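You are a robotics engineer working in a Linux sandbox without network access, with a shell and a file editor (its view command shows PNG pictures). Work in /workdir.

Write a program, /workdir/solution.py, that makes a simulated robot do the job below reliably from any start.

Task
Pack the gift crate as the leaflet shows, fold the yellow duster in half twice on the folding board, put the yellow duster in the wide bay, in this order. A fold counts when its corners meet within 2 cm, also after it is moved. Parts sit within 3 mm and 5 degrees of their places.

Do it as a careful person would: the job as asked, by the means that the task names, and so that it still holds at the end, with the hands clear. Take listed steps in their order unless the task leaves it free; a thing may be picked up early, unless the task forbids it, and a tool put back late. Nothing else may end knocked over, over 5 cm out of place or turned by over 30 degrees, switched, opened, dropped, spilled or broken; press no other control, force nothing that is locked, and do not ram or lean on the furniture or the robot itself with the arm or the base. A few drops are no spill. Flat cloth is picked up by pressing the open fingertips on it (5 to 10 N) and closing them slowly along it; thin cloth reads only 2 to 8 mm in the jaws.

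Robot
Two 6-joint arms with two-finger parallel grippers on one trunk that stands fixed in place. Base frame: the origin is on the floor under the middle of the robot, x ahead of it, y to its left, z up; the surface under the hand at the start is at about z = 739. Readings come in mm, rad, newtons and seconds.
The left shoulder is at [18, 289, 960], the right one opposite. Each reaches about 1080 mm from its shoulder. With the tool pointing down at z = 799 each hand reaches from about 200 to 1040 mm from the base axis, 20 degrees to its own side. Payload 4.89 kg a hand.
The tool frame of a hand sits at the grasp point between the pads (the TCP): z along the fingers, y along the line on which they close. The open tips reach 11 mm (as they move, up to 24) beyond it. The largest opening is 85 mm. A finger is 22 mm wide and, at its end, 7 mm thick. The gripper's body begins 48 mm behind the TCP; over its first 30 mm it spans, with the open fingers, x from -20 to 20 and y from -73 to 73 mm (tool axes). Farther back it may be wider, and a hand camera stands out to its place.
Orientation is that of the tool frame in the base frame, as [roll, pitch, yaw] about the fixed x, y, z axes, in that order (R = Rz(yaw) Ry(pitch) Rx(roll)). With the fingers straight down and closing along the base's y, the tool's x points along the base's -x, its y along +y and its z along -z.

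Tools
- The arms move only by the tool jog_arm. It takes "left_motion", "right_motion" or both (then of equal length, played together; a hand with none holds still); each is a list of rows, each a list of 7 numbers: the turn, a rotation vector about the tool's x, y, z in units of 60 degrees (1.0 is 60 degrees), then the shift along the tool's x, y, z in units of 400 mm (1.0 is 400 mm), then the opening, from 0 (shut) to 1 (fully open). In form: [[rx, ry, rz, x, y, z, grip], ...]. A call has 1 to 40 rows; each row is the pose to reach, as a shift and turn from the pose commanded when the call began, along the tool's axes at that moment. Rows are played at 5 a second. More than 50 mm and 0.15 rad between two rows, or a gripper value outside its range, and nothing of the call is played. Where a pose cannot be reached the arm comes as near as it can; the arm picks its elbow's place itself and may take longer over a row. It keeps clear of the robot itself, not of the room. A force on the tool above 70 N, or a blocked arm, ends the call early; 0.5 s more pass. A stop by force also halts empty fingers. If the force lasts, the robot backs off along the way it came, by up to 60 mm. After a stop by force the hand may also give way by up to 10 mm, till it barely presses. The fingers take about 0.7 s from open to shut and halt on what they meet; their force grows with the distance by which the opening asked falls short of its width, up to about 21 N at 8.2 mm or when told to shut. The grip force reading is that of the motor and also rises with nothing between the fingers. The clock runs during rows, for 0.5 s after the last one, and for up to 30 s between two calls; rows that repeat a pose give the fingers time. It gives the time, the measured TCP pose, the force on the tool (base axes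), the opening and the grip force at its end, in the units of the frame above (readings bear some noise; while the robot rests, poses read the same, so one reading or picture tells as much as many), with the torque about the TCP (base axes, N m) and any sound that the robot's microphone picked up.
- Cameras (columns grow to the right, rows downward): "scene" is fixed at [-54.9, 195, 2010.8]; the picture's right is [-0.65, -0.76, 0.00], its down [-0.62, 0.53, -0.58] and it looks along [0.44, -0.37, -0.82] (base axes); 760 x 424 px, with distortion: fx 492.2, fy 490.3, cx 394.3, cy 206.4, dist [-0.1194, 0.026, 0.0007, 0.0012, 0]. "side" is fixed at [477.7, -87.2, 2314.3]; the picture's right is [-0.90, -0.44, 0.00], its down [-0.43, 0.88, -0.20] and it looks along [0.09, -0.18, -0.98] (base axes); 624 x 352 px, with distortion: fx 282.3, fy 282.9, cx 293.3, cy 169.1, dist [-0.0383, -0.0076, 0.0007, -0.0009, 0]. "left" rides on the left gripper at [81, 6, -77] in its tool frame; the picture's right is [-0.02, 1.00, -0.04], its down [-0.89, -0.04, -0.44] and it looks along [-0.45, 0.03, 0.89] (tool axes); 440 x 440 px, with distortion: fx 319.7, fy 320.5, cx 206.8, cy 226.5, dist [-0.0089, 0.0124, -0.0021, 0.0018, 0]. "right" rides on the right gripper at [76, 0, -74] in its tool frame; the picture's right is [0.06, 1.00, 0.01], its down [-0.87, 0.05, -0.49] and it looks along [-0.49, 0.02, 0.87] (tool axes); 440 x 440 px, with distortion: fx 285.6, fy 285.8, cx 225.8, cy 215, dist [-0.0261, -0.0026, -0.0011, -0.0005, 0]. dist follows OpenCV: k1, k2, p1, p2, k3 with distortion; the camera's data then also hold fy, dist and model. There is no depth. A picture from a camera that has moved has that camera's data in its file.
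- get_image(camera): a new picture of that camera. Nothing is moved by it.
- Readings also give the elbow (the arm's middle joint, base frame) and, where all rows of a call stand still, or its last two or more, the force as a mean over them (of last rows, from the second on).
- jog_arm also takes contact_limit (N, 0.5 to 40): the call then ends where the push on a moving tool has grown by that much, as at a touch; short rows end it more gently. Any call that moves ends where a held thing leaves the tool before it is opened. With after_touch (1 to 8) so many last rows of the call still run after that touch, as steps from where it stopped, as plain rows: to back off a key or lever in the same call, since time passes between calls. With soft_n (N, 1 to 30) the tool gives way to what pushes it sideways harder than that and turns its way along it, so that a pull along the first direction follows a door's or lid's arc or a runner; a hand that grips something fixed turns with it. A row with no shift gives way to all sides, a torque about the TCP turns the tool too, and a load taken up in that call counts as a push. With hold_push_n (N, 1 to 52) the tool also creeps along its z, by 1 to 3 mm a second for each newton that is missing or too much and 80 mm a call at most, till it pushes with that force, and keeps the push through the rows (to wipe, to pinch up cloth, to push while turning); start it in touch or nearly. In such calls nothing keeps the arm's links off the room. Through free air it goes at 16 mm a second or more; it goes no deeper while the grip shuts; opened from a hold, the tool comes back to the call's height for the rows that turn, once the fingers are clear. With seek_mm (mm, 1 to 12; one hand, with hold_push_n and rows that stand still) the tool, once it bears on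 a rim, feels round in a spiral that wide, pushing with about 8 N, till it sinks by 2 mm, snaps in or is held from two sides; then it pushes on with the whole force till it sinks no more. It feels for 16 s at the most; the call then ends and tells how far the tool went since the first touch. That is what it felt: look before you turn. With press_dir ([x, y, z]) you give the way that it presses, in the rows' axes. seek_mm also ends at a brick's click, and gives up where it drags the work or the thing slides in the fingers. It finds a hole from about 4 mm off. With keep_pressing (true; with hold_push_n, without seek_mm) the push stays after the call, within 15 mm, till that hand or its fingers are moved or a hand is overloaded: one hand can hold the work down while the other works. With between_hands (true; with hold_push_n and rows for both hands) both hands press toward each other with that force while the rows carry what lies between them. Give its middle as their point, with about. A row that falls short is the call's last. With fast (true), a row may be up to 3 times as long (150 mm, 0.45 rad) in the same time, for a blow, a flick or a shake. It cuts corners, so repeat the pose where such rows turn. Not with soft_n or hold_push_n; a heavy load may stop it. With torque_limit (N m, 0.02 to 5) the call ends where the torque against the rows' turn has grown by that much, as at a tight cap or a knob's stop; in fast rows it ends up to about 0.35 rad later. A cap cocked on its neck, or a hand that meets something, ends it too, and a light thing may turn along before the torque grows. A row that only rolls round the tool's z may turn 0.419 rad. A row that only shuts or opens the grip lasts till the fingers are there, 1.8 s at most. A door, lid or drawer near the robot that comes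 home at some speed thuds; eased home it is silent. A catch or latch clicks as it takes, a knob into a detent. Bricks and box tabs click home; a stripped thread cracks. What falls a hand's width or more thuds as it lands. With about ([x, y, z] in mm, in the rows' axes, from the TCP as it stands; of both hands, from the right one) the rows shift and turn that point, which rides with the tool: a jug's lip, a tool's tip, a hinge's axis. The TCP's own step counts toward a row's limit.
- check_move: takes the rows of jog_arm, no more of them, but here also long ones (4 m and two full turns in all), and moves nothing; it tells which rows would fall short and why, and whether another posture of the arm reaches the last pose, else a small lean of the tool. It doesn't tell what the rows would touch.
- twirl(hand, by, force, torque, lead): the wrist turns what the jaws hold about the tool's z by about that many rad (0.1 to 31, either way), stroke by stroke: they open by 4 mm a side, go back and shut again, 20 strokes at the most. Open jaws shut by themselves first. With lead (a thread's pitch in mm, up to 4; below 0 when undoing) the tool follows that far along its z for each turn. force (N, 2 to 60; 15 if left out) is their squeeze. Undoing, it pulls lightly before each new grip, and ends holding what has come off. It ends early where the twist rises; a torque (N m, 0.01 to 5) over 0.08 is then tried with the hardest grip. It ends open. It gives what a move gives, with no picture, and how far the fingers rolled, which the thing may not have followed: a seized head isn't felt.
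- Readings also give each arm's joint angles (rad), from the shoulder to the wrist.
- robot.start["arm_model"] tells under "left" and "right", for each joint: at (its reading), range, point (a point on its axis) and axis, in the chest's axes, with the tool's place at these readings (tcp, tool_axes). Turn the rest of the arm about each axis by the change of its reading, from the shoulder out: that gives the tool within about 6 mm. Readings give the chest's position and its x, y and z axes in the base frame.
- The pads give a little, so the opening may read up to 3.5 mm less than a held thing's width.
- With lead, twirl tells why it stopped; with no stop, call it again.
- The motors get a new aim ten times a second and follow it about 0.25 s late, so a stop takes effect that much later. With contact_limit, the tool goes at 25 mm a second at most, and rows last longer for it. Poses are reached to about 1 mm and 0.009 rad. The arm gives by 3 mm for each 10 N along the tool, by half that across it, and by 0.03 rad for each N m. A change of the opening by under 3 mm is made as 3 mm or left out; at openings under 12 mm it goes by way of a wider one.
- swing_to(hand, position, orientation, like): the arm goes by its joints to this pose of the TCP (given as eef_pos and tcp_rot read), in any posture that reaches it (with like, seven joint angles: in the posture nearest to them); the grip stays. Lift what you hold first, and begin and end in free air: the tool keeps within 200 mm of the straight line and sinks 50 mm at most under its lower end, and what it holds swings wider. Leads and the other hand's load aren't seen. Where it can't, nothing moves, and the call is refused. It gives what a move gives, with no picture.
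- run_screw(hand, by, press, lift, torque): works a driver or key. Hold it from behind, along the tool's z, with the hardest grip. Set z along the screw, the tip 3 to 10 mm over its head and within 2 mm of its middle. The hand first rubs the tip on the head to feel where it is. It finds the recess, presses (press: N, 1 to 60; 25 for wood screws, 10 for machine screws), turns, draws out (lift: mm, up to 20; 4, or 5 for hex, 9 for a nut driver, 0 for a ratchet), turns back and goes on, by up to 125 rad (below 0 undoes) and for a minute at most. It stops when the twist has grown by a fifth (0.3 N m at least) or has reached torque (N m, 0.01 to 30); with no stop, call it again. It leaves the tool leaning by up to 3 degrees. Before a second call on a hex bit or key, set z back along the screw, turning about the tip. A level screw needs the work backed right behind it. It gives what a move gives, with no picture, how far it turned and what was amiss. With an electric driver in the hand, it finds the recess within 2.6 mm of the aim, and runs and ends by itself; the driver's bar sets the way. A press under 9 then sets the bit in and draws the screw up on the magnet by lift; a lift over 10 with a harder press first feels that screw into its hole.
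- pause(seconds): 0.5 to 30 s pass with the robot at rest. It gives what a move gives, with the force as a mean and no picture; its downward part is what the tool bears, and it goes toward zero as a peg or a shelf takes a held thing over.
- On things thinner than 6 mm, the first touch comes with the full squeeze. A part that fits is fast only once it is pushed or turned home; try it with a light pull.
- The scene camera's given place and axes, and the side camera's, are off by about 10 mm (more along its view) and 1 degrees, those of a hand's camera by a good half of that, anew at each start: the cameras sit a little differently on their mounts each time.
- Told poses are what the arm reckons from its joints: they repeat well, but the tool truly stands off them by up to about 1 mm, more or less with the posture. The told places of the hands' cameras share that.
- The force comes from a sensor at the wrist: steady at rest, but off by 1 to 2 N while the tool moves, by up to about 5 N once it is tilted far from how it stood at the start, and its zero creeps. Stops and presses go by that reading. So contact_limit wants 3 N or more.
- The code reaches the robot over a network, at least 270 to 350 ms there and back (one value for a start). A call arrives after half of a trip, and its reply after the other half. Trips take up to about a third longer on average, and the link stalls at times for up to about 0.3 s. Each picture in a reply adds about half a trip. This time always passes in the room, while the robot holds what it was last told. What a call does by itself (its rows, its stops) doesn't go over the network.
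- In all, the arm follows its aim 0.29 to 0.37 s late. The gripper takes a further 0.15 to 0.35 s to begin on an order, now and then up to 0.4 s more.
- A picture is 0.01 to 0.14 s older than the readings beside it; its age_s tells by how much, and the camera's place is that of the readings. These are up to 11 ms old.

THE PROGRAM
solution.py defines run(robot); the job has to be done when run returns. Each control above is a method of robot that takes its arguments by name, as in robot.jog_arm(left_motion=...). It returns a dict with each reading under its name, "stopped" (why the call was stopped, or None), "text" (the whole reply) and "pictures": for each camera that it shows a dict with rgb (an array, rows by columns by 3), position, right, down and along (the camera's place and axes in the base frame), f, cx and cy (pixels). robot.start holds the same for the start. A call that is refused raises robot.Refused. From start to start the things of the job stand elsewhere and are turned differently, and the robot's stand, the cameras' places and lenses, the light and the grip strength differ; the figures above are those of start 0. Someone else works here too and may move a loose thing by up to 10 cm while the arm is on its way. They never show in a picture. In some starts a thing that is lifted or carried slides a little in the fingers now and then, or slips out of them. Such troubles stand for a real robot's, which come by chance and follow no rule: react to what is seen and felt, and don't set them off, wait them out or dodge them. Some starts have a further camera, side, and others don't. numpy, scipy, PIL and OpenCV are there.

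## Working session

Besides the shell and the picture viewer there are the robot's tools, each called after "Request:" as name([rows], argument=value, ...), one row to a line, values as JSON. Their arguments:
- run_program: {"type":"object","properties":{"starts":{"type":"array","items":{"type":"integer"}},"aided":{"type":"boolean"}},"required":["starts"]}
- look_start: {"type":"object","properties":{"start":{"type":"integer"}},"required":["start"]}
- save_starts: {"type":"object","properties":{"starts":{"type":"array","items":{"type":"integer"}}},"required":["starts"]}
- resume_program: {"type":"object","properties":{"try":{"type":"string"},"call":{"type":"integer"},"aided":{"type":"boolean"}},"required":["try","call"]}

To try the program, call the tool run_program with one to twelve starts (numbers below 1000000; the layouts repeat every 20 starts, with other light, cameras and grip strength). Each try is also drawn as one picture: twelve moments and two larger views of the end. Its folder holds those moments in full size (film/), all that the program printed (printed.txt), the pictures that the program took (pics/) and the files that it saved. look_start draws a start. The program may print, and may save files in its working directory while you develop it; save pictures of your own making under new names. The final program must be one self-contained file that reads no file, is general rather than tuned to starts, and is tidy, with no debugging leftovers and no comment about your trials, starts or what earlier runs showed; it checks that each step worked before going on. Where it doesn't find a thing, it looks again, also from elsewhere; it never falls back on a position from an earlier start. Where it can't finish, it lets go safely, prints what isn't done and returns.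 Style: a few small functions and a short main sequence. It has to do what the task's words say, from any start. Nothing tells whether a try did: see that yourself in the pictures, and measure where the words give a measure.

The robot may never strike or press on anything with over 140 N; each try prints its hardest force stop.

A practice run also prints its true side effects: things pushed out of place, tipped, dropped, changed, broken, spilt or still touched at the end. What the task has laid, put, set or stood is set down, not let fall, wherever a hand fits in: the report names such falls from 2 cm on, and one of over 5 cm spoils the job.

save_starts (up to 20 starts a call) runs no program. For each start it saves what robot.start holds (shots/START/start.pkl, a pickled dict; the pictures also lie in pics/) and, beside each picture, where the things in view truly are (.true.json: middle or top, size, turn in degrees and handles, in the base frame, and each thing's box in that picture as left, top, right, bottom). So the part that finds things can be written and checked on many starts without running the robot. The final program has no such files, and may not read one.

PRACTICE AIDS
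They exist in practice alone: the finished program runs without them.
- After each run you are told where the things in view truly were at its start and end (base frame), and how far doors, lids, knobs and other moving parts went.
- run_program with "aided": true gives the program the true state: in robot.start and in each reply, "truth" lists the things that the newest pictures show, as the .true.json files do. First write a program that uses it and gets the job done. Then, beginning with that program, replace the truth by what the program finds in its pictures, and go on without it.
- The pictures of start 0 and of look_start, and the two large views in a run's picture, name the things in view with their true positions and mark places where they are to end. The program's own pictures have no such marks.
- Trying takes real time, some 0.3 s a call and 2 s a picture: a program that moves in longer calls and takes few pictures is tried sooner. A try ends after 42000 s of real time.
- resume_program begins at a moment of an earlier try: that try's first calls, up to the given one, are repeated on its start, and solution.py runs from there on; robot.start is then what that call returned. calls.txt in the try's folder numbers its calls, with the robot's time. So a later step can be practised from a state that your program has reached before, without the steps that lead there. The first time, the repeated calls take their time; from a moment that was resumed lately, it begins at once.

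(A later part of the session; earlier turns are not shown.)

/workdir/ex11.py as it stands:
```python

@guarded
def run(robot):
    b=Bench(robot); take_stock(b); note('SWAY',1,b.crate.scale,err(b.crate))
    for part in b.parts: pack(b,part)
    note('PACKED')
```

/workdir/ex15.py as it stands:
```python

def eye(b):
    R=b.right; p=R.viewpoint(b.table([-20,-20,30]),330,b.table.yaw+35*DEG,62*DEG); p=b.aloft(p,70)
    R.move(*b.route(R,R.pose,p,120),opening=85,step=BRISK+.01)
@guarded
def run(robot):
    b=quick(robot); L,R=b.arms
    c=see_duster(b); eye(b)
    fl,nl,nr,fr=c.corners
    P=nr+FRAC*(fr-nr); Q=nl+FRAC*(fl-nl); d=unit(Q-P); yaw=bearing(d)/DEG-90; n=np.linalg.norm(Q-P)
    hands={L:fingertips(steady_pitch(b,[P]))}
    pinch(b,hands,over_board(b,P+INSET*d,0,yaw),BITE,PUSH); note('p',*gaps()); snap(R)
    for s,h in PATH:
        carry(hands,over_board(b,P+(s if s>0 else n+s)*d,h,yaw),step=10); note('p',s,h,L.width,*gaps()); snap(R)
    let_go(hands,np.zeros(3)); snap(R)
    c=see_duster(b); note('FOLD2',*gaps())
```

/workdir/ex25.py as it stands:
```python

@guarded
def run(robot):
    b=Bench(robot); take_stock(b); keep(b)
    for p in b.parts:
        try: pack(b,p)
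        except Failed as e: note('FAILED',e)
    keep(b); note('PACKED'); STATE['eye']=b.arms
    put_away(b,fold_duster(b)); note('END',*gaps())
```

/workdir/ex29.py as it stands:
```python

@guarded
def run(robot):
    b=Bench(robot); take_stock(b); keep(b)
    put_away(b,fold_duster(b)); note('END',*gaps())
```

```bash
cd /workdir && wc -l src/*.py debug.py ex25.py ex29.py ex11.py && cat src/i_fold.py src/j_main.py
```

```text
  346 src/a_core.py
   52 src/b_calib.py
  109 src/c_vision.py
  217 src/d_things.py
  118 src/e_bench.py
  356 src/f_pack.py
   93 src/g_clothsee.py
  136 src/h_cloth.py
  302 src/i_fold.py
   18 src/j_main.py
  110 debug.py
    9 ex25.py
    5 ex29.py
    6 ex11.py
 1877 total


# ---------------------------------------------------------------- folding the duster

WIDE, THIN = 72, 1.1  # the jaws' opening as they go round the edge, and the least with cloth between them
LEANS = {"left": (30, 45, 55), "right": (0, 15, 30, 45)}
RISE, FALL = ((0.2, 48, 20), (0.5, 92, 20)), ((0.58, 84, -15), (0.8, 50, -30), (1, 16, -30))
TRUNK = Box(Pose([0, 0, 0]), [-300, -530, 700], [180, 530, 820])

# Where the jaws shut, out from the table's edge and up from the board, and how deep they dive before.
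Bite = namedtuple("Bite", "out height depth")
PACKET_BITE = Bite(-14, 26, 22)  # lifted till it lies along the pads, lest they shift its layers
# The side of a corner (1 is left), how far from it the jaws take the edge, and how far short of the mark they land.
Corner = namedtuple("Corner", "side inset short")


def hem_bite(overhang):
    return Bite(*np.clip([0.4 * overhang - 1, 0.4 * overhang - 8, overhang + 7], [4, -4, 28], [12, 4, 38]))


class Hold:
    """A hand that takes an edge of the cloth by its faces at this y.

    It slants back from the table and leans out to its own side; at the table's edge it is turned that way
    by the skew in place of so much of the lean, which keeps its wrist higher. The angles are in degrees.
    """

    def __init__(self, bench, arm, y, bite, lean, skew, slant):
        self.bench, self.arm, self.bite, self.lean, self.skew, self.slant = bench, arm, bite, lean, skew, slant
        self.place = np.array([bench.front - bite.out, y])

    def pose(self, place, height, slant, opening=0, yaw=0, skew=0):
        """With the near fingertip at the place."""
        side, corner = self.arm.side, [np.clip(-self.lean / 2, -9, 9), 0, tip_reach(opening)]
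        frame = over_board(self.bench, place, height, yaw - side * skew) @ Pose([0, 0, 0], turn([0, -slant * DEG, 0]))
        return frame @ tool([opening / 2, 0, 0], side * 90 * DEG, (skew - self.lean) * DEG) @ Pose(corner).inverse()

    def scoop(self, opening=WIDE):
        """The way down in front of the table, up under the hanging edge, and on to where the jaws shut."""
        slant, front, (x, y), (_, top, depth) = self.slant, self.bench.front, self.place, self.bite
        stops = ((30, 20, 25), (28, -depth, slant - 10 * (slant > 40)), (4 + max(48 - slant, 0) / 5, -5 - depth, slant),
                 (4.5, -20, slant), (max(front - x, 4), min(top - 6, 2), slant), (front - x, top, slant))
        return [self.pose([front - out, y], height, slant, opening, 0, self.skew) for out, height, slant in stops]

    def raised(self):
        """Holding the edge up, out of the other arm's way."""
        return self.pose(self.place + [12, 0], max(self.bite.height, 14), 0)

    def stops(self):
        return self.scoop() + [self.scoop(0)[-1], self.raised()]

    def room(self, pose, opening):
        """The margin that the arm has to the trunk, the other shoulder, the table and the things on it."""
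        arm, bench, other = self.arm, self.bench, self.bench.other(self.arm)
        if not arm.reaches(pose):
            return -99
        spheres, hand, shoulder = arm.spheres(pose), pose(hand_points(opening)), other.shoulder(other.rest)
        things = [box for thing in bench.others(None) for box in thing.solids()]
        table = Box(bench.table, [bench.front, -700, -60], [500, 900, 0])
        return min(arm.posture(pose)[1] - 155, TRUNK.distance(spheres).min() - 22,
                   cdist(spheres, shoulder).min() - 125, cdist(hand, shoulder).min() - 80,
                   min(box.distance(spheres).min() for box in things + [table]) - 65,
                   min(box.distance(hand).min() for box in things) - 10)

    def lowest_slant(self, place, height, slant):
        """The first slant, from this one up, at which the hand gets to the place."""
        return next((s for s in range(slant, 50, 5) if self.room(self.pose(place, height, s), 16) > -5), 99)

    def strain(self):
        """How awkward it is to take the edge and lay it on the far one."""
        room = min(self.room(pose, WIDE) for pose in self.stops())
        if room < -8:
            return np.inf
        return (self.lowest_slant(self.place + [245, 0], 14, -30) + 1.5 * (56 - self.slant) + self.skew / 5
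                + abs(self.lean - 30) / 5 + 3 * max(20 - room, 0))


def holds_at(bench, arm, y, bite=hem_bite(17), leans=None):
    return [Hold(bench, arm, y, bite, lean, skew, slant) for lean in leans or LEANS[arm.name]
            for skew in range(0, min(lean, 30) + 1, 15) for slant in (56, 48, 40)]


def best_place(bench, offsets, ys):
    """Where along the table's edge these hands, at their offsets from it, fold most easily, and the strain there."""
    strains = [sum(min(map(Hold.strain, holds_at(bench, arm, y + off))) for arm, off in offsets.items()) for y in ys]
    return min(zip(ndimage.maximum_filter1d(strains, 3) + np.abs(np.subtract(ys, 15)) / 3, ys))


def reach_out(bench, holds):
    """Bring the hand to the table's edge for the easiest of these holds that the arm can manage, if any."""
    for hold in sorted(holds, key=Hold.strain):
        arm, stops = hold.arm, hold.stops()
        way = hold.strain() < np.inf and bench.route(arm, arm.pose, stops[0], 115)
        if way and arm.can_follow(way + stops):
            arm.move(*way, opening=WIDE, step=BRISK + 0.01)
            note("hold", arm.name, round(hold.place[1]), hold.lean, hold.skew, hold.slant, round(hold.strain()))
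            return hold
        note("refused", arm.name, round(hold.place[1]), hold.lean, hold.skew, hold.slant, round(min(hold.room(p, WIDE) for p in stops)), way and len(way), way and STATE.get('cm'))
    return None


def offer(bench, cloth, edge, yaw, goal, opening):
    """Push the cloth out of this yaw till a point of its edge is at the goal's x and its middle at the goal's y."""
    ahead = 6 - FIRM_HALF - goal[0] + (edge - cloth.centre) @ toward(yaw)
    grip = cloth.foothold(cloth.centre + ahead * toward(yaw), yaw, opening + 8)
    x = goal[0] + (grip - edge) @ toward(yaw)
    return slide(bench, [(grip, yaw), ([(grip[0] + x) / 2, goal[1]], 0), ([x, goal[1]], 0)], opening, 12)


def near_corner(bench, cloth, side):
    """Where the overhanging corner on that side would lie if it did not droop, judged by the far edge."""
    return np.array([cloth.far_corner(side)[0] - bench.duster, side * cloth.extent([bench.front + 10, 0], 90 * side)])


def near_edge(bench, cloth, corner):
    """The point of the near edge that is to be taken by this corner."""
    if cloth.outline[:, 0].min() < bench.front:
        return near_corner(bench, cloth, corner.side) - [3, corner.side * corner.inset]
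    return cloth.along_edge(cloth.corners[1 if corner.side > 0 else 2], corner.inset, 180 + 45 * corner.side)


def lengthwise(cloth):
    """The direction of the once-folded cloth, in degrees."""
    return bearing(np.subtract(*cloth.midline(-20))) / DEG


def present(bench, cloth, corners, overhang, y):
    """Push the cloth square to the table's edge at this y, till these corners jut out so far."""
    for _ in range(2):
        edge = np.array([near_edge(bench, cloth, corner) for corner in corners])
        yaw = bearing(edge[1] - edge[0]) / DEG - 90 if len(edge) > 1 else lengthwise(cloth)
        cloth = offer(bench, cloth, edge.mean(0), yaw, [bench.front - overhang - 6, y], 72)
        excess = np.array([bench.front - overhang - near_corner(bench, cloth, corner.side)[0] for corner in corners])
        note("over", (overhang + excess).round(), *gaps())
        if np.abs(excess).max() < 8:
            break
    return cloth


def shut(hold, widths):
    for width in widths:
        insist({hold.arm: [hold.scoop(width)[-1]]}, width, step=5)


def take_edge(hold):
    """Scoop the edge up and shut the jaws on it. Tells whether they hold it."""
    if hold.arm.move(*hold.scoop()[1:], step=12):
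        return False
    shut(hold, (54, 36, 18, 0))
    note("took", hold.arm.width, *gaps()); hold.arm.look()
    return hold.arm.width > THIN


def flatten_hem(hold):
    """A hem that stands on end between the pads would slip out: draw it flat."""
    if hold.arm.width > 7:
        shut(hold, [22])
        hold.place[0] -= 8
        shut(hold, (22, 0))
        note("ON END", hold.arm.width)
    return THIN < hold.arm.width < 7


def put_back(bench, holds):
    note("PUT BACK")
    for hold in reversed(holds):
        insist({hold.arm: [hold.raised(), hold.scoop(0)[-1]]}, step=10)
        insist({hold.arm: [hold.scoop(18)[-1]]}, 18)
        insist({hold.arm: [hold.scoop(18)[0], bench.aloft(hold.scoop(18)[0], 60)]})
        bench.park(hold.arm)


def take_corners(bench, cloth, corners):
    """Each arm takes the near edge by its corner. Returns the holds with their corners, or None."""
    holds = {}
    bench.park(bench.other(next(iter(corners))))
    for arm, corner in corners.items():
        x, y = near_corner(bench, cloth, corner.side)
        hold = reach_out(bench, holds_at(bench, arm, y - corner.side * corner.inset, hem_bite(bench.front - x)))
        if hold:
            holds[hold] = corner
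        if not (hold and take_edge(hold) and flatten_hem(hold)):
            put_back(bench, holds)
            return None
        insist({arm: [hold.raised()]}, step=8)
    return holds


def swing(bench, goals, stages, step=10):
    """Take the held edge through stages of its share of the way, height and slant. Tells whether it is still held."""
    for share, height, slant in stages:
        poses = {}
        for hold, goal in goals.items():
            place = hold.place + share * (goal - hold.place)
            poses[hold.arm] = [hold.pose(place, height, min(hold.lowest_slant(place, height, slant), 48))]
        insist(poses, step=step)
        note("p", share, [hold.arm.width for hold in goals], *gaps())
        if min(hold.arm.width for hold in goals) < THIN:
            return False
    return True


def landing(bench, cloth, hold, corner, picture=None):
    """Where the jaws must come down for their corner to meet the far one; the picture shows what has shifted."""
    drift = cloth.drift(picture, bench.table, corner.side) if picture else 0
    inset = hold.place - near_corner(bench, cloth, corner.side)
    return cloth.far_corner(corner.side) + [2 * drift - corner.short, 0] - inset * [1, -1]


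def turn_over(bench, cloth, holds):
    """Carry the held edge over like a page, so that the lower half stays put, and let go. Tells whether it held."""
    if not swing(bench, {hold: landing(bench, cloth, hold, corner) for hold, corner in holds.items()}, RISE):
        return False
    goals = {hold: landing(bench, cloth, hold, corner, hold.arm.look()) for hold, corner in holds.items()}
    if not swing(bench, goals, FALL):
        return False
    insist({hold.arm: [hold.arm.pose] for hold in goals}, 16)
    return swing(bench, goals, ((1.09, 22, -30), (1.05, 70, 0)), step=7)


def fold(bench, cloth, y, corners):
    """Lay the near edge on the far one, each arm by its corner. Tells whether that worked; if not, it is laid back."""
    for shift, overhang in ((0, 17), (18, 13), (-18, 21)):
        cloth = present(bench, cloth, corners.values(), overhang, y + shift)
        holds = take_corners(bench, cloth, corners)
        if holds:
            if turn_over(bench, cloth, holds):
                return True
            insist({hold.arm: [hold.pose(hold.place + [x, 0], x, 20) for x in (100, 50)] for hold in holds})
            put_back(bench, holds)
            break
        cloth = see_duster(bench, [-50, y])
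    return False


def pat(bench, cloth, corners, layers):
    """Lay curled corners flat with the fingertips, coming down on them from the inside."""
    arm = bench.left
    for corner in corners:
        outward = cloth.yaw + 45 + 90 * corner
        start, end = (over_board(bench, cloth.corners[corner] - (7 + rise) * toward(outward), layers - 0.5 + rise,
                                 wrap(outward + 90, 180)) @ fingertips(0) for rise in (36, 0))
        approach(bench, arm, within_reach(arm, start), 0)
        insist({arm: [within_reach(arm, pose) for pose in (end, end, end, end + 40 * UP)]}, step=7)
        note("pat", *gaps())
    return see_duster(bench, [-50, cloth.centre[1]])


def first_fold(bench, y):
    """Spread the duster and fold it with both hands; each new try brings another of its edges to the front."""
    for _ in range(4):
        cloth = spread(bench, see_duster(bench), y)
        note("FLAT", is_flat(cloth), bench.front, y)
        bench.duster = np.sqrt(cloth.area) - 2
        if fold(bench, cloth, y, {bench.right: Corner(-1, 34, 3), bench.left: Corner(1, 34, 8)}):
            return pat(bench, see_duster(bench, [-50, y]), (3, 0), 2)
        dangle(bench, see_duster(bench), y)
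    raise Failed("the duster's edge does not stay in the jaws")


def turn_strip(bench, cloth, y):
    """Pull the once-folded cloth round by its ends till it lies along x with its open side on the left."""
    cloth = pull(bench, cloth, cloth.midline(-80)[0], [60, cloth.centre[1] - 95], [135, y / 2 - 30], twist=40)
    note("turn", *gaps())
    for x in (-140, 135, -140, 135, -140):
        end = cloth.midline(160 if x < 0 else -20)[0]
        cloth = pull(bench, cloth, end, [x, y] + (end - [x, y]) * [0.5, 0.15], [x, y], twist=-lengthwise(cloth))
        note("turn", *gaps())
        if x < 0 and all(abs(end[1] - y) < 26 for end in cloth.midline(0)):
            break
    return cloth


def second_fold(bench, cloth):
    plans = [(best_place(bench, {arm: 11}, range(-70, 91, 10)), arm) for arm in bench.arms[::-1]]
    (_, y), arm = min(plans, key=lambda plan: plan[0])
    note("fold2", arm.name, y)
    if not fold(bench, turn_strip(bench, cloth, y), y, {arm: Corner(1, 54, 0)}):
        raise Failed("the duster's edge does not stay in the jaws")
    return pat(bench, see_duster(bench, [-50, y]), (0,), 4)


def put_away(bench, cloth):
    """Take the packet by its last fold and trail it over the crate's wall into the bay."""
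    cloth = offer(bench, cloth, cloth.midline(180)[0], cloth.yaw, [bench.front - 26, -72], 36)
    bench.park(bench.left)
    hold = reach_out(bench, holds_at(bench, bench.right, cloth.middle[1] + 6, PACKET_BITE, leans=(0, 15, 25)))
    bay = bench.table.inverse() @ bench.crate.bay()
    take_edge(hold)
    tail, end = hold.place + [72, 0], 24 - cloth.size[0] / 2
    way = [hold.pose(tail - 72 * toward(yaw), 70, 32, 0, yaw) for yaw in np.linspace(0, 90 + bay.yaw / DEG, 5)]
    way += [hold.pose(bay([0, y, 0])[:2], height, slant, 0, 90 + bay.yaw / DEG)
            for y, height, slant in ((110, 64, 35), (55, 62, 35), (8, 46, 35), (-22, 29, 25), (end, 17, 3))]
    for pose in way:
        insist({hold.arm: [within_reach(hold.arm, pose)]}, step=10)
        note("c", hold.arm.width, *gaps())
    watch()
    insist({hold.arm: [hold.arm.pose]}, 18)
    insist({hold.arm: [hold.arm.pose + 40 * UP]}, step=5)
    hold.arm.move(bench.aloft(hold.arm.pose, 115))
    hold.arm.move(hold.arm.pose, opening=FULL_OPENING)
    return bench.view(hold.arm, bay.p, 300, 60, 0)


# ---------------------------------------------------------------- the job

def prepare_folding(bench):
    """Find the table's edge and the best place along it; the left arm now rests with its shoulder turned away."""
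    see_duster(bench, [-70, 0])
    bench.front = table_front(bench.left.picture, bench.table)
    bench.left.rest = tool(bench.table([-790, bench.table.local(bench.left.base)[1] + 400, 300]), 120 * DEG)
    return best_place(bench, {bench.left: 100, bench.right: -100}, range(-20, 71, 10))[1]


def fold_duster(bench):
    cloth = first_fold(bench, prepare_folding(bench))
    note("FOLD1", *gaps())
    cloth = second_fold(bench, cloth)
    note("FOLD2", *gaps())
    return cloth
```

```bash
cd /workdir && cat src/a_core.py && cat debug.py ex25.py ex29.py mk.sh
```

```text
"""Pack the gift crate by its leaflet, fold the yellow duster twice and lay it in the wide bay.

Lengths are in mm and angles in rad, in the robot's base frame unless a name says otherwise.
"""
import itertools
from collections import namedtuple

import cv2
import numpy as np
from scipy import ndimage
from scipy.optimize import least_squares
from scipy.spatial.distance import cdist
from scipy.spatial.transform import Rotation

UP = np.array([0.0, 0.0, 1.0])
DEG = np.pi / 180
FULL_OPENING = 85.0
SLOW, BRISK = 45.0, 80.0  # mm a row


class Failed(Exception):
    """A step could not be done."""


# ---------------------------------------------------------------- geometry

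def unit(v):
    return v / np.maximum(np.linalg.norm(v, axis=-1, keepdims=True), 1e-9)


def wrap(angle, period=2 * np.pi):
    return (angle + period / 2) % period - period / 2


def heading(angle):
    return np.array([np.cos(angle), np.sin(angle), 0.0])


def bearing(v):
    return np.arctan2(v[1], v[0])


def turn(vector):
    return cv2.Rodrigues(np.asarray(vector, float))[0]


def turn_vector(matrix):
    return Rotation.from_matrix(matrix).as_rotvec()


class Pose:
    """A frame: calling it takes points from its own axes into its parent's."""

    def __init__(self, p, R=None):
        self.p = np.array(p, float)
        self.R = np.eye(3) if R is None else R

    def __call__(self, points):
        return np.asarray(points, float) @ self.R.T + self.p

    def __matmul__(self, other):
        return Pose(self(other.p), self.R @ other.R)

    def __add__(self, shift):
        return Pose(self.p + shift, self.R)

    def local(self, points):
        return (np.asarray(points, float) - self.p) @ self.R

    def inverse(self):
        return Pose(-self.p @ self.R, self.R.T)

    @property
    def yaw(self):
        return bearing(self.R[:, 0])


def level(p, yaw=0.0):
    """An upright frame."""
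    return Pose(p, turn(UP * yaw))


def tool(p, yaw=0.0, pitch=0.0):
    """Fingers down with the camera behind them as seen along yaw; pitch tips them forward."""
    return Pose(p, turn(UP * yaw) @ turn([0, -pitch, 0]) @ np.diag([-1.0, 1.0, -1.0]))


def tip_reach(opening):
    """How far the fingertips stand beyond the TCP."""
    return np.interp(opening, [0, 17, 34, 51, 68, 85], [23.8, 23.8, 22.7, 20.4, 16.4, 10.5])


def lattice(xs, ys, zs):
    return np.array(list(itertools.product(xs, ys, zs)), float)


def sheet(xs, ys, z=0.0):
    """A level grid of points, indexed by x and then y."""
    return np.stack(np.meshgrid(xs, ys, [z], indexing="ij"), -1)[:, :, 0].astype(float)


def beads(corners):
    """Points at most 35 mm apart along a polyline."""
    return np.concatenate([np.linspace(a, b, 2 + int(np.linalg.norm(b - a) / 35)) for a, b in zip(corners, corners[1:])])


def finger_blocks(opening):
    """The corners of convex blocks that make up the two fingers, in tool axes."""
    inner, tip = opening / 2, tip_reach(opening)
    levels = [(11, inner, inner + 7, tip), (11, inner, inner + 10, tip - 20), (11, inner, inner + 14, tip - 37),
              (19, inner, inner + 30, tip - 45), (20, 0, max(inner + 30, 62), -80)]
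    return [np.vstack([lattice([-x, 0, x], [side * y0, side * y1], [z]) for x, y0, y1, z in pair])
            for side in (1, -1) for pair in zip(levels, levels[1:])]


PALM = lattice([-32, 32], [-40, 40], [-80, -66])
CAMERA_AND_PLUG = np.vstack([lattice([60, 85, 112], [-25, 0, 25], [-105, -68]), lattice([-58], [-20, 20], [-72])])


def hand_points(opening):
    """Points all over the outside of the hand, in tool axes."""
    blocks = finger_blocks(opening)
    return np.vstack(blocks + [(block[:6] + block[6:]) / 2 for block in blocks] + [PALM, CAMERA_AND_PLUG])


def beyond(a, b):
    """The signed distance from a corner, given those from its two faces."""
    return np.hypot(np.maximum(a, 0), np.maximum(b, 0)) + np.minimum(np.maximum(a, b), 0)


class Box:
    """An obstacle between two corners, given in a frame; its upright edges may be rounded."""

    def __init__(self, frame, low, high, radius=0.0):
        self.frame, self.low, self.high, self.radius = frame, np.array(low, float), np.array(high, float), radius

    def distance(self, points):
        q = self.frame.local(points)
        x, y, z = np.moveaxis(np.maximum(self.low - q, q - self.high), -1, 0)
        return beyond(beyond(x + self.radius, y + self.radius) - self.radius, z)

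    def corners(self):
        return self.frame(lattice(*zip(self.low, self.high)))

    def hides(self, points, eye):
        q = self.frame.local(points)
        ray = self.frame.local(eye) - q + 1e-9
        a, b = (self.low + 0.3 - q) / ray, (self.high - 0.3 - q) / ray
        return np.maximum(np.minimum(a, b).max(-1), 0) < np.minimum(np.maximum(a, b).min(-1), 1)


# ---------------------------------------------------------------- cameras

class Picture:
    """A picture and its camera. The owner's mount_error corrects the camera's told place."""

    def __init__(self, data, owner=None):
        self.rgb = np.ascontiguousarray(data["rgb"], np.uint8)
        u, _, vt = np.linalg.svd(np.array([data["right"], data["down"], data["along"]], float).T)
        self.told = Pose(data["position"], u @ vt)
        self.owner = owner
        self.focal = np.array([data["f"], data.get("fy", data["f"])], float)
        self.centre = np.array([data["cx"], data["cy"]], float)
        self.dist = np.array(data.get("dist", np.zeros(5)), float)
        self.tone = np.log(cv2.GaussianBlur(self.rgb.astype(np.float32), (0, 0), 0.6) + 12)
        self.clear = np.pad(np.ones(np.subtract(self.rgb.shape[:2], 6), np.float32), 3)
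        for block in finger_blocks(owner.width + 4) + [PALM] + owner.load if owner else []:
            self.hide(owner.pose(block), margin=9)

    @property
    def pose(self):
        return self.told @ self.owner.mount_error if self.owner else self.told

    def pixels(self, points):
        q = self.pose.local(points)
        depth = np.maximum(q[..., 2], 1e-3)
        x, y = np.clip(q[..., 0] / depth, -1.4, 1.4), np.clip(q[..., 1] / depth, -1.4, 1.4)
        k1, k2, p1, p2, k3 = self.dist
        r = x * x + y * y
        gain = 1 + r * (k1 + r * (k2 + r * k3))
        bent = [x * gain + 2 * p1 * x * y + p2 * (r + 2 * x * x),
                y * gain + 2 * p2 * x * y + p1 * (r + 2 * y * y)]
        return np.stack(bent, -1) * self.focal + self.centre

    def hide(self, corners, margin=3):
        """Leave out the part of the picture that a convex body covers."""
        hull = cv2.convexHull(self.pixels(corners).round().astype(np.int32))
        cv2.fillConvexPoly(self.clear, hull, 0)
        cv2.polylines(self.clear, [hull], True, 0, 2 * margin)

    def sights(self, pixels):
        """Lines of sight through pixels, in the camera's axes."""
        bent = (np.asarray(pixels, float).reshape(-1, 1, 2) - self.centre) / self.focal
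        flat = cv2.undistortPoints(bent, np.eye(3), self.dist).reshape(-1, 2)
        return unit(np.column_stack([flat, np.ones(len(flat))]))

    def on_level(self, pixels, z):
        pose = self.pose
        rays = self.sights(pixels) @ pose.R.T
        return pose.p + rays * (z - pose.p[2]) / np.minimum(rays[:, 2:], -1e-3)

    def at(self, pixels):
        """Log colours at a grid of pixels, and which of them are in clear view."""
        pixels = pixels.astype(np.float32)
        return (cv2.remap(self.tone, pixels, None, cv2.INTER_LINEAR, borderMode=cv2.BORDER_REPLICATE),
                cv2.remap(self.clear, pixels, None, cv2.INTER_NEAREST) > 0)

    def sample(self, points):
        return self.at(self.pixels(points))


# ---------------------------------------------------------------- arms

class Arm:
    UPPER, FORE, SIDESTEP, WRIST, HAND = 426.0, 392.0, 134.0, 100.0, 242.0

    def __init__(self, robot, name):
        self.robot, self.name = robot, name
        self.side = 1 if name == "left" else -1
        start = robot.start
        self.base = np.add(start["chest position"], start["arm_model"][name]["point"][0])
        self.rest = tool(self.base + [300, self.side * 60, 100])
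        self.read(start)
        self.opening = min(self.width, FULL_OPENING)
        self.mount_error = Pose(np.zeros(3))
        self.grey = np.zeros(3)
        self.load = []  # convex blocks of what it holds, in tool axes
        self.picture = Picture(start["pictures"][name], self)
        self.mount = self.pose.inverse() @ self.picture.told

    def read(self, reply):
        key = self.name + "_"
        self.pose = Pose(reply[key + "eef_pos"], Rotation.from_euler("xyz", reply[key + "tcp_rot"]).as_matrix())
        self.width = reply[key + "width"]
        self.force = np.array(reply[key + "wrist_force"], float)
        self.torque = 1000 * np.array(reply[key + "torque"], float)
        self.reply = reply

    def look(self):
        self.picture = Picture(self.robot.get_image(camera=self.name)["pictures"][self.name], self)
        return self.picture

    def posture(self, pose):
        """For a tool pose: the corners of the arm from the elbow on, its stretch and the hand's roll."""
        wrist = pose([0, 0, -self.HAND])
        out = wrist - self.base
        swing = bearing(out) + self.side * np.arcsin(min(1.0, self.SIDESTEP / np.hypot(*out[:2])))
        left = heading(swing + np.pi / 2)
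        ahead = unit(np.cross(pose.R[:, 2], left))
        knuckle = wrist - self.WRIST * ahead
        end = knuckle + self.side * self.SIDESTEP * left
        stretch = np.linalg.norm(end - self.base)
        along = (stretch ** 2 + self.UPPER ** 2 - self.FORE ** 2) / (2 * stretch)
        line = (end - self.base) / stretch
        elbow = self.base + along * line + np.sqrt(max(self.UPPER ** 2 - along ** 2, 0)) * np.cross(line, left)
        roll = np.arctan2(-ahead @ pose.R[:, 1], -ahead @ pose.R[:, 0])
        corners = [elbow, end, end + self.side * 15 * left, knuckle, knuckle - 15 * ahead, wrist,
                   pose([0, 0, -self.HAND - 15]), pose([0, 0, -115])]
        return np.array(corners), stretch, roll

    def reaches(self, pose, slack=0):
        _, stretch, roll = self.posture(pose)
        return 160 < stretch < 800 + 8 * slack and abs(roll) < 2.92 + 0.08 * slack

    def spheres(self, pose):
        """Centres of spheres of 45 mm radius that cover the arm from the elbow to the gripper's body."""
        return beads(self.posture(pose)[0])

    def shoulder(self, pose):
        """Points along the middle of the shoulder and the upper arm, which stands out to the inner side."""
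        elbow, end, outside = self.posture(pose)[0][:3]
        inward = 138 * unit(end - outside)
        return beads([self.base - 160 * UP, self.base, self.base + inward, elbow + inward])

    def coordinates(self, pose):
        """Place, lean and yaw, with the yaw counted the way the wrist can roll."""
        axis = np.cross(-UP, pose.R[:, 2])
        lean = unit(axis) * np.arctan2(np.linalg.norm(axis), -pose.R[2, 2])
        yaw = bearing(-(turn(-lean) @ pose.R)[:, 0])
        near = bearing(pose.p - self.base) + self.posture(pose)[2]
        return np.r_[pose.p, lean[:2], near + wrap(yaw - near)]

    def steps(self, start, goal, step):
        """How many rows the way takes, at so many mm a row."""
        way = self.coordinates(goal) - self.coordinates(start)
        swing = 0.115 if step <= SLOW else 0.3
        return max(1, int(np.ceil(max(np.linalg.norm(way[:3]) / step, np.linalg.norm(way[3:]) / swing))))

    def line(self, start, goal, count):
        way = np.linspace(self.coordinates(start), self.coordinates(goal), count + 1)[1:]
        return [Pose(c[:3], turn([c[3], c[4], 0]) @ tool(c[:3], c[5]).R) for c in way]

    def rows(self, poses, openings):
        steps = [self.pose.inverse() @ pose for pose in poses]
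        return [[*map(float, turn_vector(s.R) / (60 * DEG)), *map(float, s.p / 400), float(w / FULL_OPENING)]
                for s, w in zip(steps, openings)]

    def can_follow(self, poses):
        """Whether the arm keeps clear of the rest of the robot on this way."""
        rows = self.rows(poses, [self.opening] * len(poses))
        return "fall short" not in self.robot.check_move(**{self.name + "_motion": rows[-40:]})["text"]

    def play(self, poses, opening=None, **options):
        return play({self: poses}, opening, **options)

    def move(self, *goals, **options):
        return move({self: goals}, **options)

    def viewpoint(self, target, distance, yaw, slant):
        """The tool pose that shows the target clear of the fingers, seen at a slant from the vertical."""
        sight = self.mount.R @ unit(np.array([0, -0.18, 1]))
        pose = tool(target, yaw, slant - np.arctan2(-sight[0], sight[2]))
        return pose + -pose.R @ (self.mount.p + distance * sight)


def play(paths, opening=None, **options):
    """Run one arm or both through their poses. Returns why they stopped early, or None."""
    total, done = len(next(iter(paths.values()))), 0
    openings = {arm: np.broadcast_to(arm.opening if opening is None else opening, total) for arm in paths}
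    while done < total:
        end = done + 1
        while end < min(total, done + 40) and all(np.trace(arm.pose.R.T @ paths[arm][end].R) > -0.6 for arm in paths):
            end += 1
        rows = {arm.name + "_motion": arm.rows(paths[arm][done:end], openings[arm][done:end]) for arm in paths}
        reply = next(iter(paths)).robot.jog_arm(**rows, **options)
        for arm, poses in paths.items():
            arm.read(reply)
            arm.opening = openings[arm][end - 1]
        if reply["stopped"]:
            return reply["stopped"]
        if any(np.linalg.norm(arm.pose.p - poses[end - 1].p) > 12 for arm, poses in paths.items()):
            return "the arm fell short"
        done = end
    return None


def move(goals, opening=None, step=SLOW, **options):
    """Move one arm or both, in step, along straight lines through their goals."""
    paths = {arm: [arm.pose] for arm in goals}
    for stage in zip(*goals.values()):
        count = max(arm.steps(paths[arm][-1], goal, step) for arm, goal in zip(goals, stage))
        for arm, goal in zip(goals, stage):
            paths[arm] += arm.line(paths[arm][-1], goal, count)
    if step > SLOW:
        options["fast"] = True
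    return play({arm: poses[1:] for arm, poses in paths.items()}, opening, **options)

# ---- development hooks
import json as _json, sys as _sys
np.set_printoptions(precision=2,suppress=True,linewidth=200)
LOG={'looks':[],'notes':[]}; STATE={}
def note(*a):
    b=STATE.get('bench'); t=max(x.reply['t'] for x in b.arms) if b else 0
    open('notes.txt','a').write(f'{t:.0f} '+' '.join(str(x) for x in a).replace('array','').replace('np.float64','')+'\n')
def _look(self):
    r=self.robot.get_image(camera=self.name); f=_sys._getframe(1); names=[]
    while f and len(names)<6: names.append(f.f_code.co_name); f=f.f_back
    b=STATE.get('bench')
    LOG['looks'].append({'arm':self.name,'width':self.width,'by':names,'tag':STATE.get('tag'),'truth':r.get('truth'),'t':self.reply['t'],
        'err':[self.mount_error.p.tolist(),self.mount_error.R.tolist()],'grey':list(map(float,self.grey)),'mount':[self.mount.p.tolist(),self.mount.R.tolist()],
        'table':[*b.table.p,b.table.yaw] if b and b.table else None})
    _json.dump(LOG,open('log.json','w'))
    self.picture=Picture(r['pictures'][self.name],self); return self.picture
Arm.look=_look
_init=Bench.__init__
def _i(self,robot): _init(self,robot); STATE['bench']=self
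Bench.__init__=_i
_play=play
def play(paths,opening=None,**o):
    s=_play(paths,opening,**o)
    for a,p in paths.items():
        e=a.pose.p-p[-1].p
        if (s and 'changed by' not in s) or (not s and np.linalg.norm(e)>7 and 'hold_push_n' not in o): note('!!',a.name,s,e,_sys._getframe(2).f_code.co_name,_sys._getframe(3).f_code.co_name)
    t=next(iter(paths)).reply['text']
    for l in t.split('\n'):
        if 'sound' in l or 'heard' in l or 'out of reach' in l: note('>>',l.replace('out of reach, approached as far as the arm can','OOR')[:200])
    return s
def true(name):
    for l in LOG['looks'][::-1]:
        T=[t for t in l['truth'] or [] if name in t['name']]
        if T: return T
def quick(robot):
    import pickle
    d=robot.get_image(camera='left')['pictures']['left']; q=pickle.load(open('/workdir/cal/quick.pkl','rb'))[round(d['f'],1),round(d['cx'],1)]
    class Rb:
        start=pickle.load(open(f'/workdir/shots/{q["s"]}/start.pkl','rb'))
        def __getattr__(s,n): return getattr(robot,n)
    b=Bench(Rb()); r=robot.pause(seconds=.5); b.table=level(q['table'][:3],q['table'][3]); STATE['s']=q['s']; STATE['T']=q['T']
    for a in b.arms: a.read(r); a.opening=min(a.width,85); a.mount_error=Pose(*q['err'][a.name]); a.grey=q['grey'][a.name]
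    c=[t for t in q['T'] if 'crate' in t['name']][0]; s=c['size'][0]/176; F=level([*c['centre'][:2],b.table.p[2]],(c['yaw']+90)*DEG)
    class C:
        bulk=lambda _:Box(F,[-158*s,-95*s,0],[158*s,95*s,50*s]); bay=lambda _:F@Pose([-56*s,0,5.5*s])
    b.crate=C(); return b
def keep(b):
    import pickle
    p=b.left.picture
    pickle.dump({'key':(round(p.focal[0],1),round(p.centre[0],1)),'start':{k:(v if k!='pictures' else {n:v[n] for n in('left','right')}) for k,v in b.robot.start.items()},'table':[*b.table.p,b.table.yaw],
      'arms':{a.name:(a.mount_error.p,a.mount_error.R,a.grey) for a in b.arms},'crate':(b.crate.pose.p,b.crate.pose.R,b.crate.scale)},open('state.pkl','wb'))
def again(robot):
    import pickle,glob
    d=robot.get_image(camera='left')['pictures']['left']
    q=next(q for q in (pickle.load(open(f,'rb')) for f in sorted(glob.glob('/workdir/runs/*/state.pkl'))[::-1]) if q['key']==(round(d['f'],1),round(d['cx'],1)))
    class Rb:
        start=q['start']
        def __getattr__(s,n): return getattr(robot,n)
    b=Bench(Rb()); r=robot.pause(seconds=.5); b.table=level(q['table'][:3],q['table'][3])
    for a in b.arms: a.read(r); a.opening=min(a.width,85)*(a.width>6); a.mount_error=Pose(*q['arms'][a.name][:2]); a.grey=q['arms'][a.name][2]
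    b.crate=Crate(); b.crate.pose=Pose(*q['crate'][:2]); b.crate.scale=q['crate'][2]
    for p in b.parts: p.scale=b.crate.scale; p.pose=seat_of(b,p); b.packed.append(p)
    return b
def corners():
    b=STATE['bench']; T=[t for t in max((a.reply for a in b.arms),key=lambda r:r['t']).get('truth') or [] if 'duster' in t['name']] or true('duster')
    return b.table.local(T[0]['own_corners'])
def snap(*arms):
    for a in arms: a.look()
    note('snap',corners().round().astype(int).tolist(),[a.width for a in arms])
def watch():
    b=STATE['bench']
    for a in STATE.get('eye',()): a.look()
def eye(b,target=(-60,-100,30),dist=480,yaw=55,slant=60):
    R=b.right; p=R.viewpoint(b.table(target),dist,b.table.yaw+yaw*DEG,slant*DEG); p=b.aloft(p,110)
    R.move(*b.route(R,R.pose,p,130),opening=85,step=BRISK+.01); STATE['eye']=1
def gaps():
    c=corners(); return [int(np.linalg.norm(c[i]-c[j])) for i,j in((0,1),(2,3),(1,2),(3,0),(0,2),(1,3))],c.round().astype(int).tolist()
def legs(t,arms):
    b=STATE['bench']; c=corners(); out=[]
    for a in arms:
        p=b.table.local(a.pose([0,0,24])); d=np.linalg.norm(c-p,axis=1); i=sorted(np.argsort(d)[:4//len(arms)]); out+=[a.name[0],{int(k):int(round(d[k])) for k in i},a.width,'F',int(a.force[2])]
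    note(t,*out,*([c.round().astype(int).tolist()] if 'hang' in t else []))
_see=see_duster
def see_duster(b,*a):
    c=_see(b,*a); note('  see',true('duster')[0]['lies_open'],c.size.round(),round(c.bulge,3),round(c.yaw),c.sides.round().astype(int)); return c
def _truth():
    b=STATE['bench']; r=max((a.reply for a in b.arms),key=lambda r:r['t']); l=LOG['looks'][-1]
    return (l['truth'] if l['t']>=r['t'] else r.get('truth')) or []
def _near(part,p):
    T=[t for t in _truth() if {'long divider':'long pale','short divider':'short dark'}.get(part.name,part.name) in t['name']]
    return min(T,key=lambda t:np.linalg.norm(t['centre']-p)) if T else None
def _off(part,F):
    h=(part.RIM if isinstance(part,Crate) else part.height)*part.scale/2; t=_near(part,F([0,0,h]))
    if not t: return 'unseen'
    return '(%.1f %.1f %.1f y%.0f t%d)'%(*(F.local(t['centre'])-[0,0,h]),wrap(t['yaw']-F.yaw/DEG,90)*(not isinstance(part,Round)),t['tilt'])
def err(part): return _off(part,part.pose)
def inhand(part,arm,grip): return _off(part,arm.pose@grip.inverse())
def seat_err(part):
    b=STATE['bench']; t=_near(b.crate,b.crate.pose.p)
    return _off(part,seat_of(b,part)+np.r_[t['centre'][:2]-b.crate.pose.p[:2],0]) if t else 'no crate'
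def guarded(f):
    def run(robot):
        try: f(robot)
        except Exception:
            import traceback; note("CRASH",[(f.name,f.lineno) for f in traceback.extract_tb(_sys.exc_info()[2])][1:],repr(_sys.exc_info()[1]))
    return run
def _cf(self,poses):
    rows=self.rows(poses,[self.opening]*len(poses)); t=self.robot.check_move(**{self.name+"_motion":rows[-40:]})["text"]; STATE['cm']=t[:260].replace('\n',' '); return "fall short" not in t
Arm.can_follow=_cf

@guarded
def run(robot):
    b=Bench(robot); take_stock(b); keep(b)
    for p in b.parts:
        try: pack(b,p)
        except Failed as e: note('FAILED',e)
    keep(b); note('PACKED'); STATE['eye']=b.arms
    put_away(b,fold_duster(b)); note('END',*gaps())

@guarded
def run(robot):
    b=Bench(robot); take_stock(b); keep(b)
    put_away(b,fold_duster(b)); note('END',*gaps())
# sh mk.sh ex15.py 'A=1;B=2'
(cat src/*.py debug.py $1; echo "$2") > solution.py; python3 -c "import solution"
```

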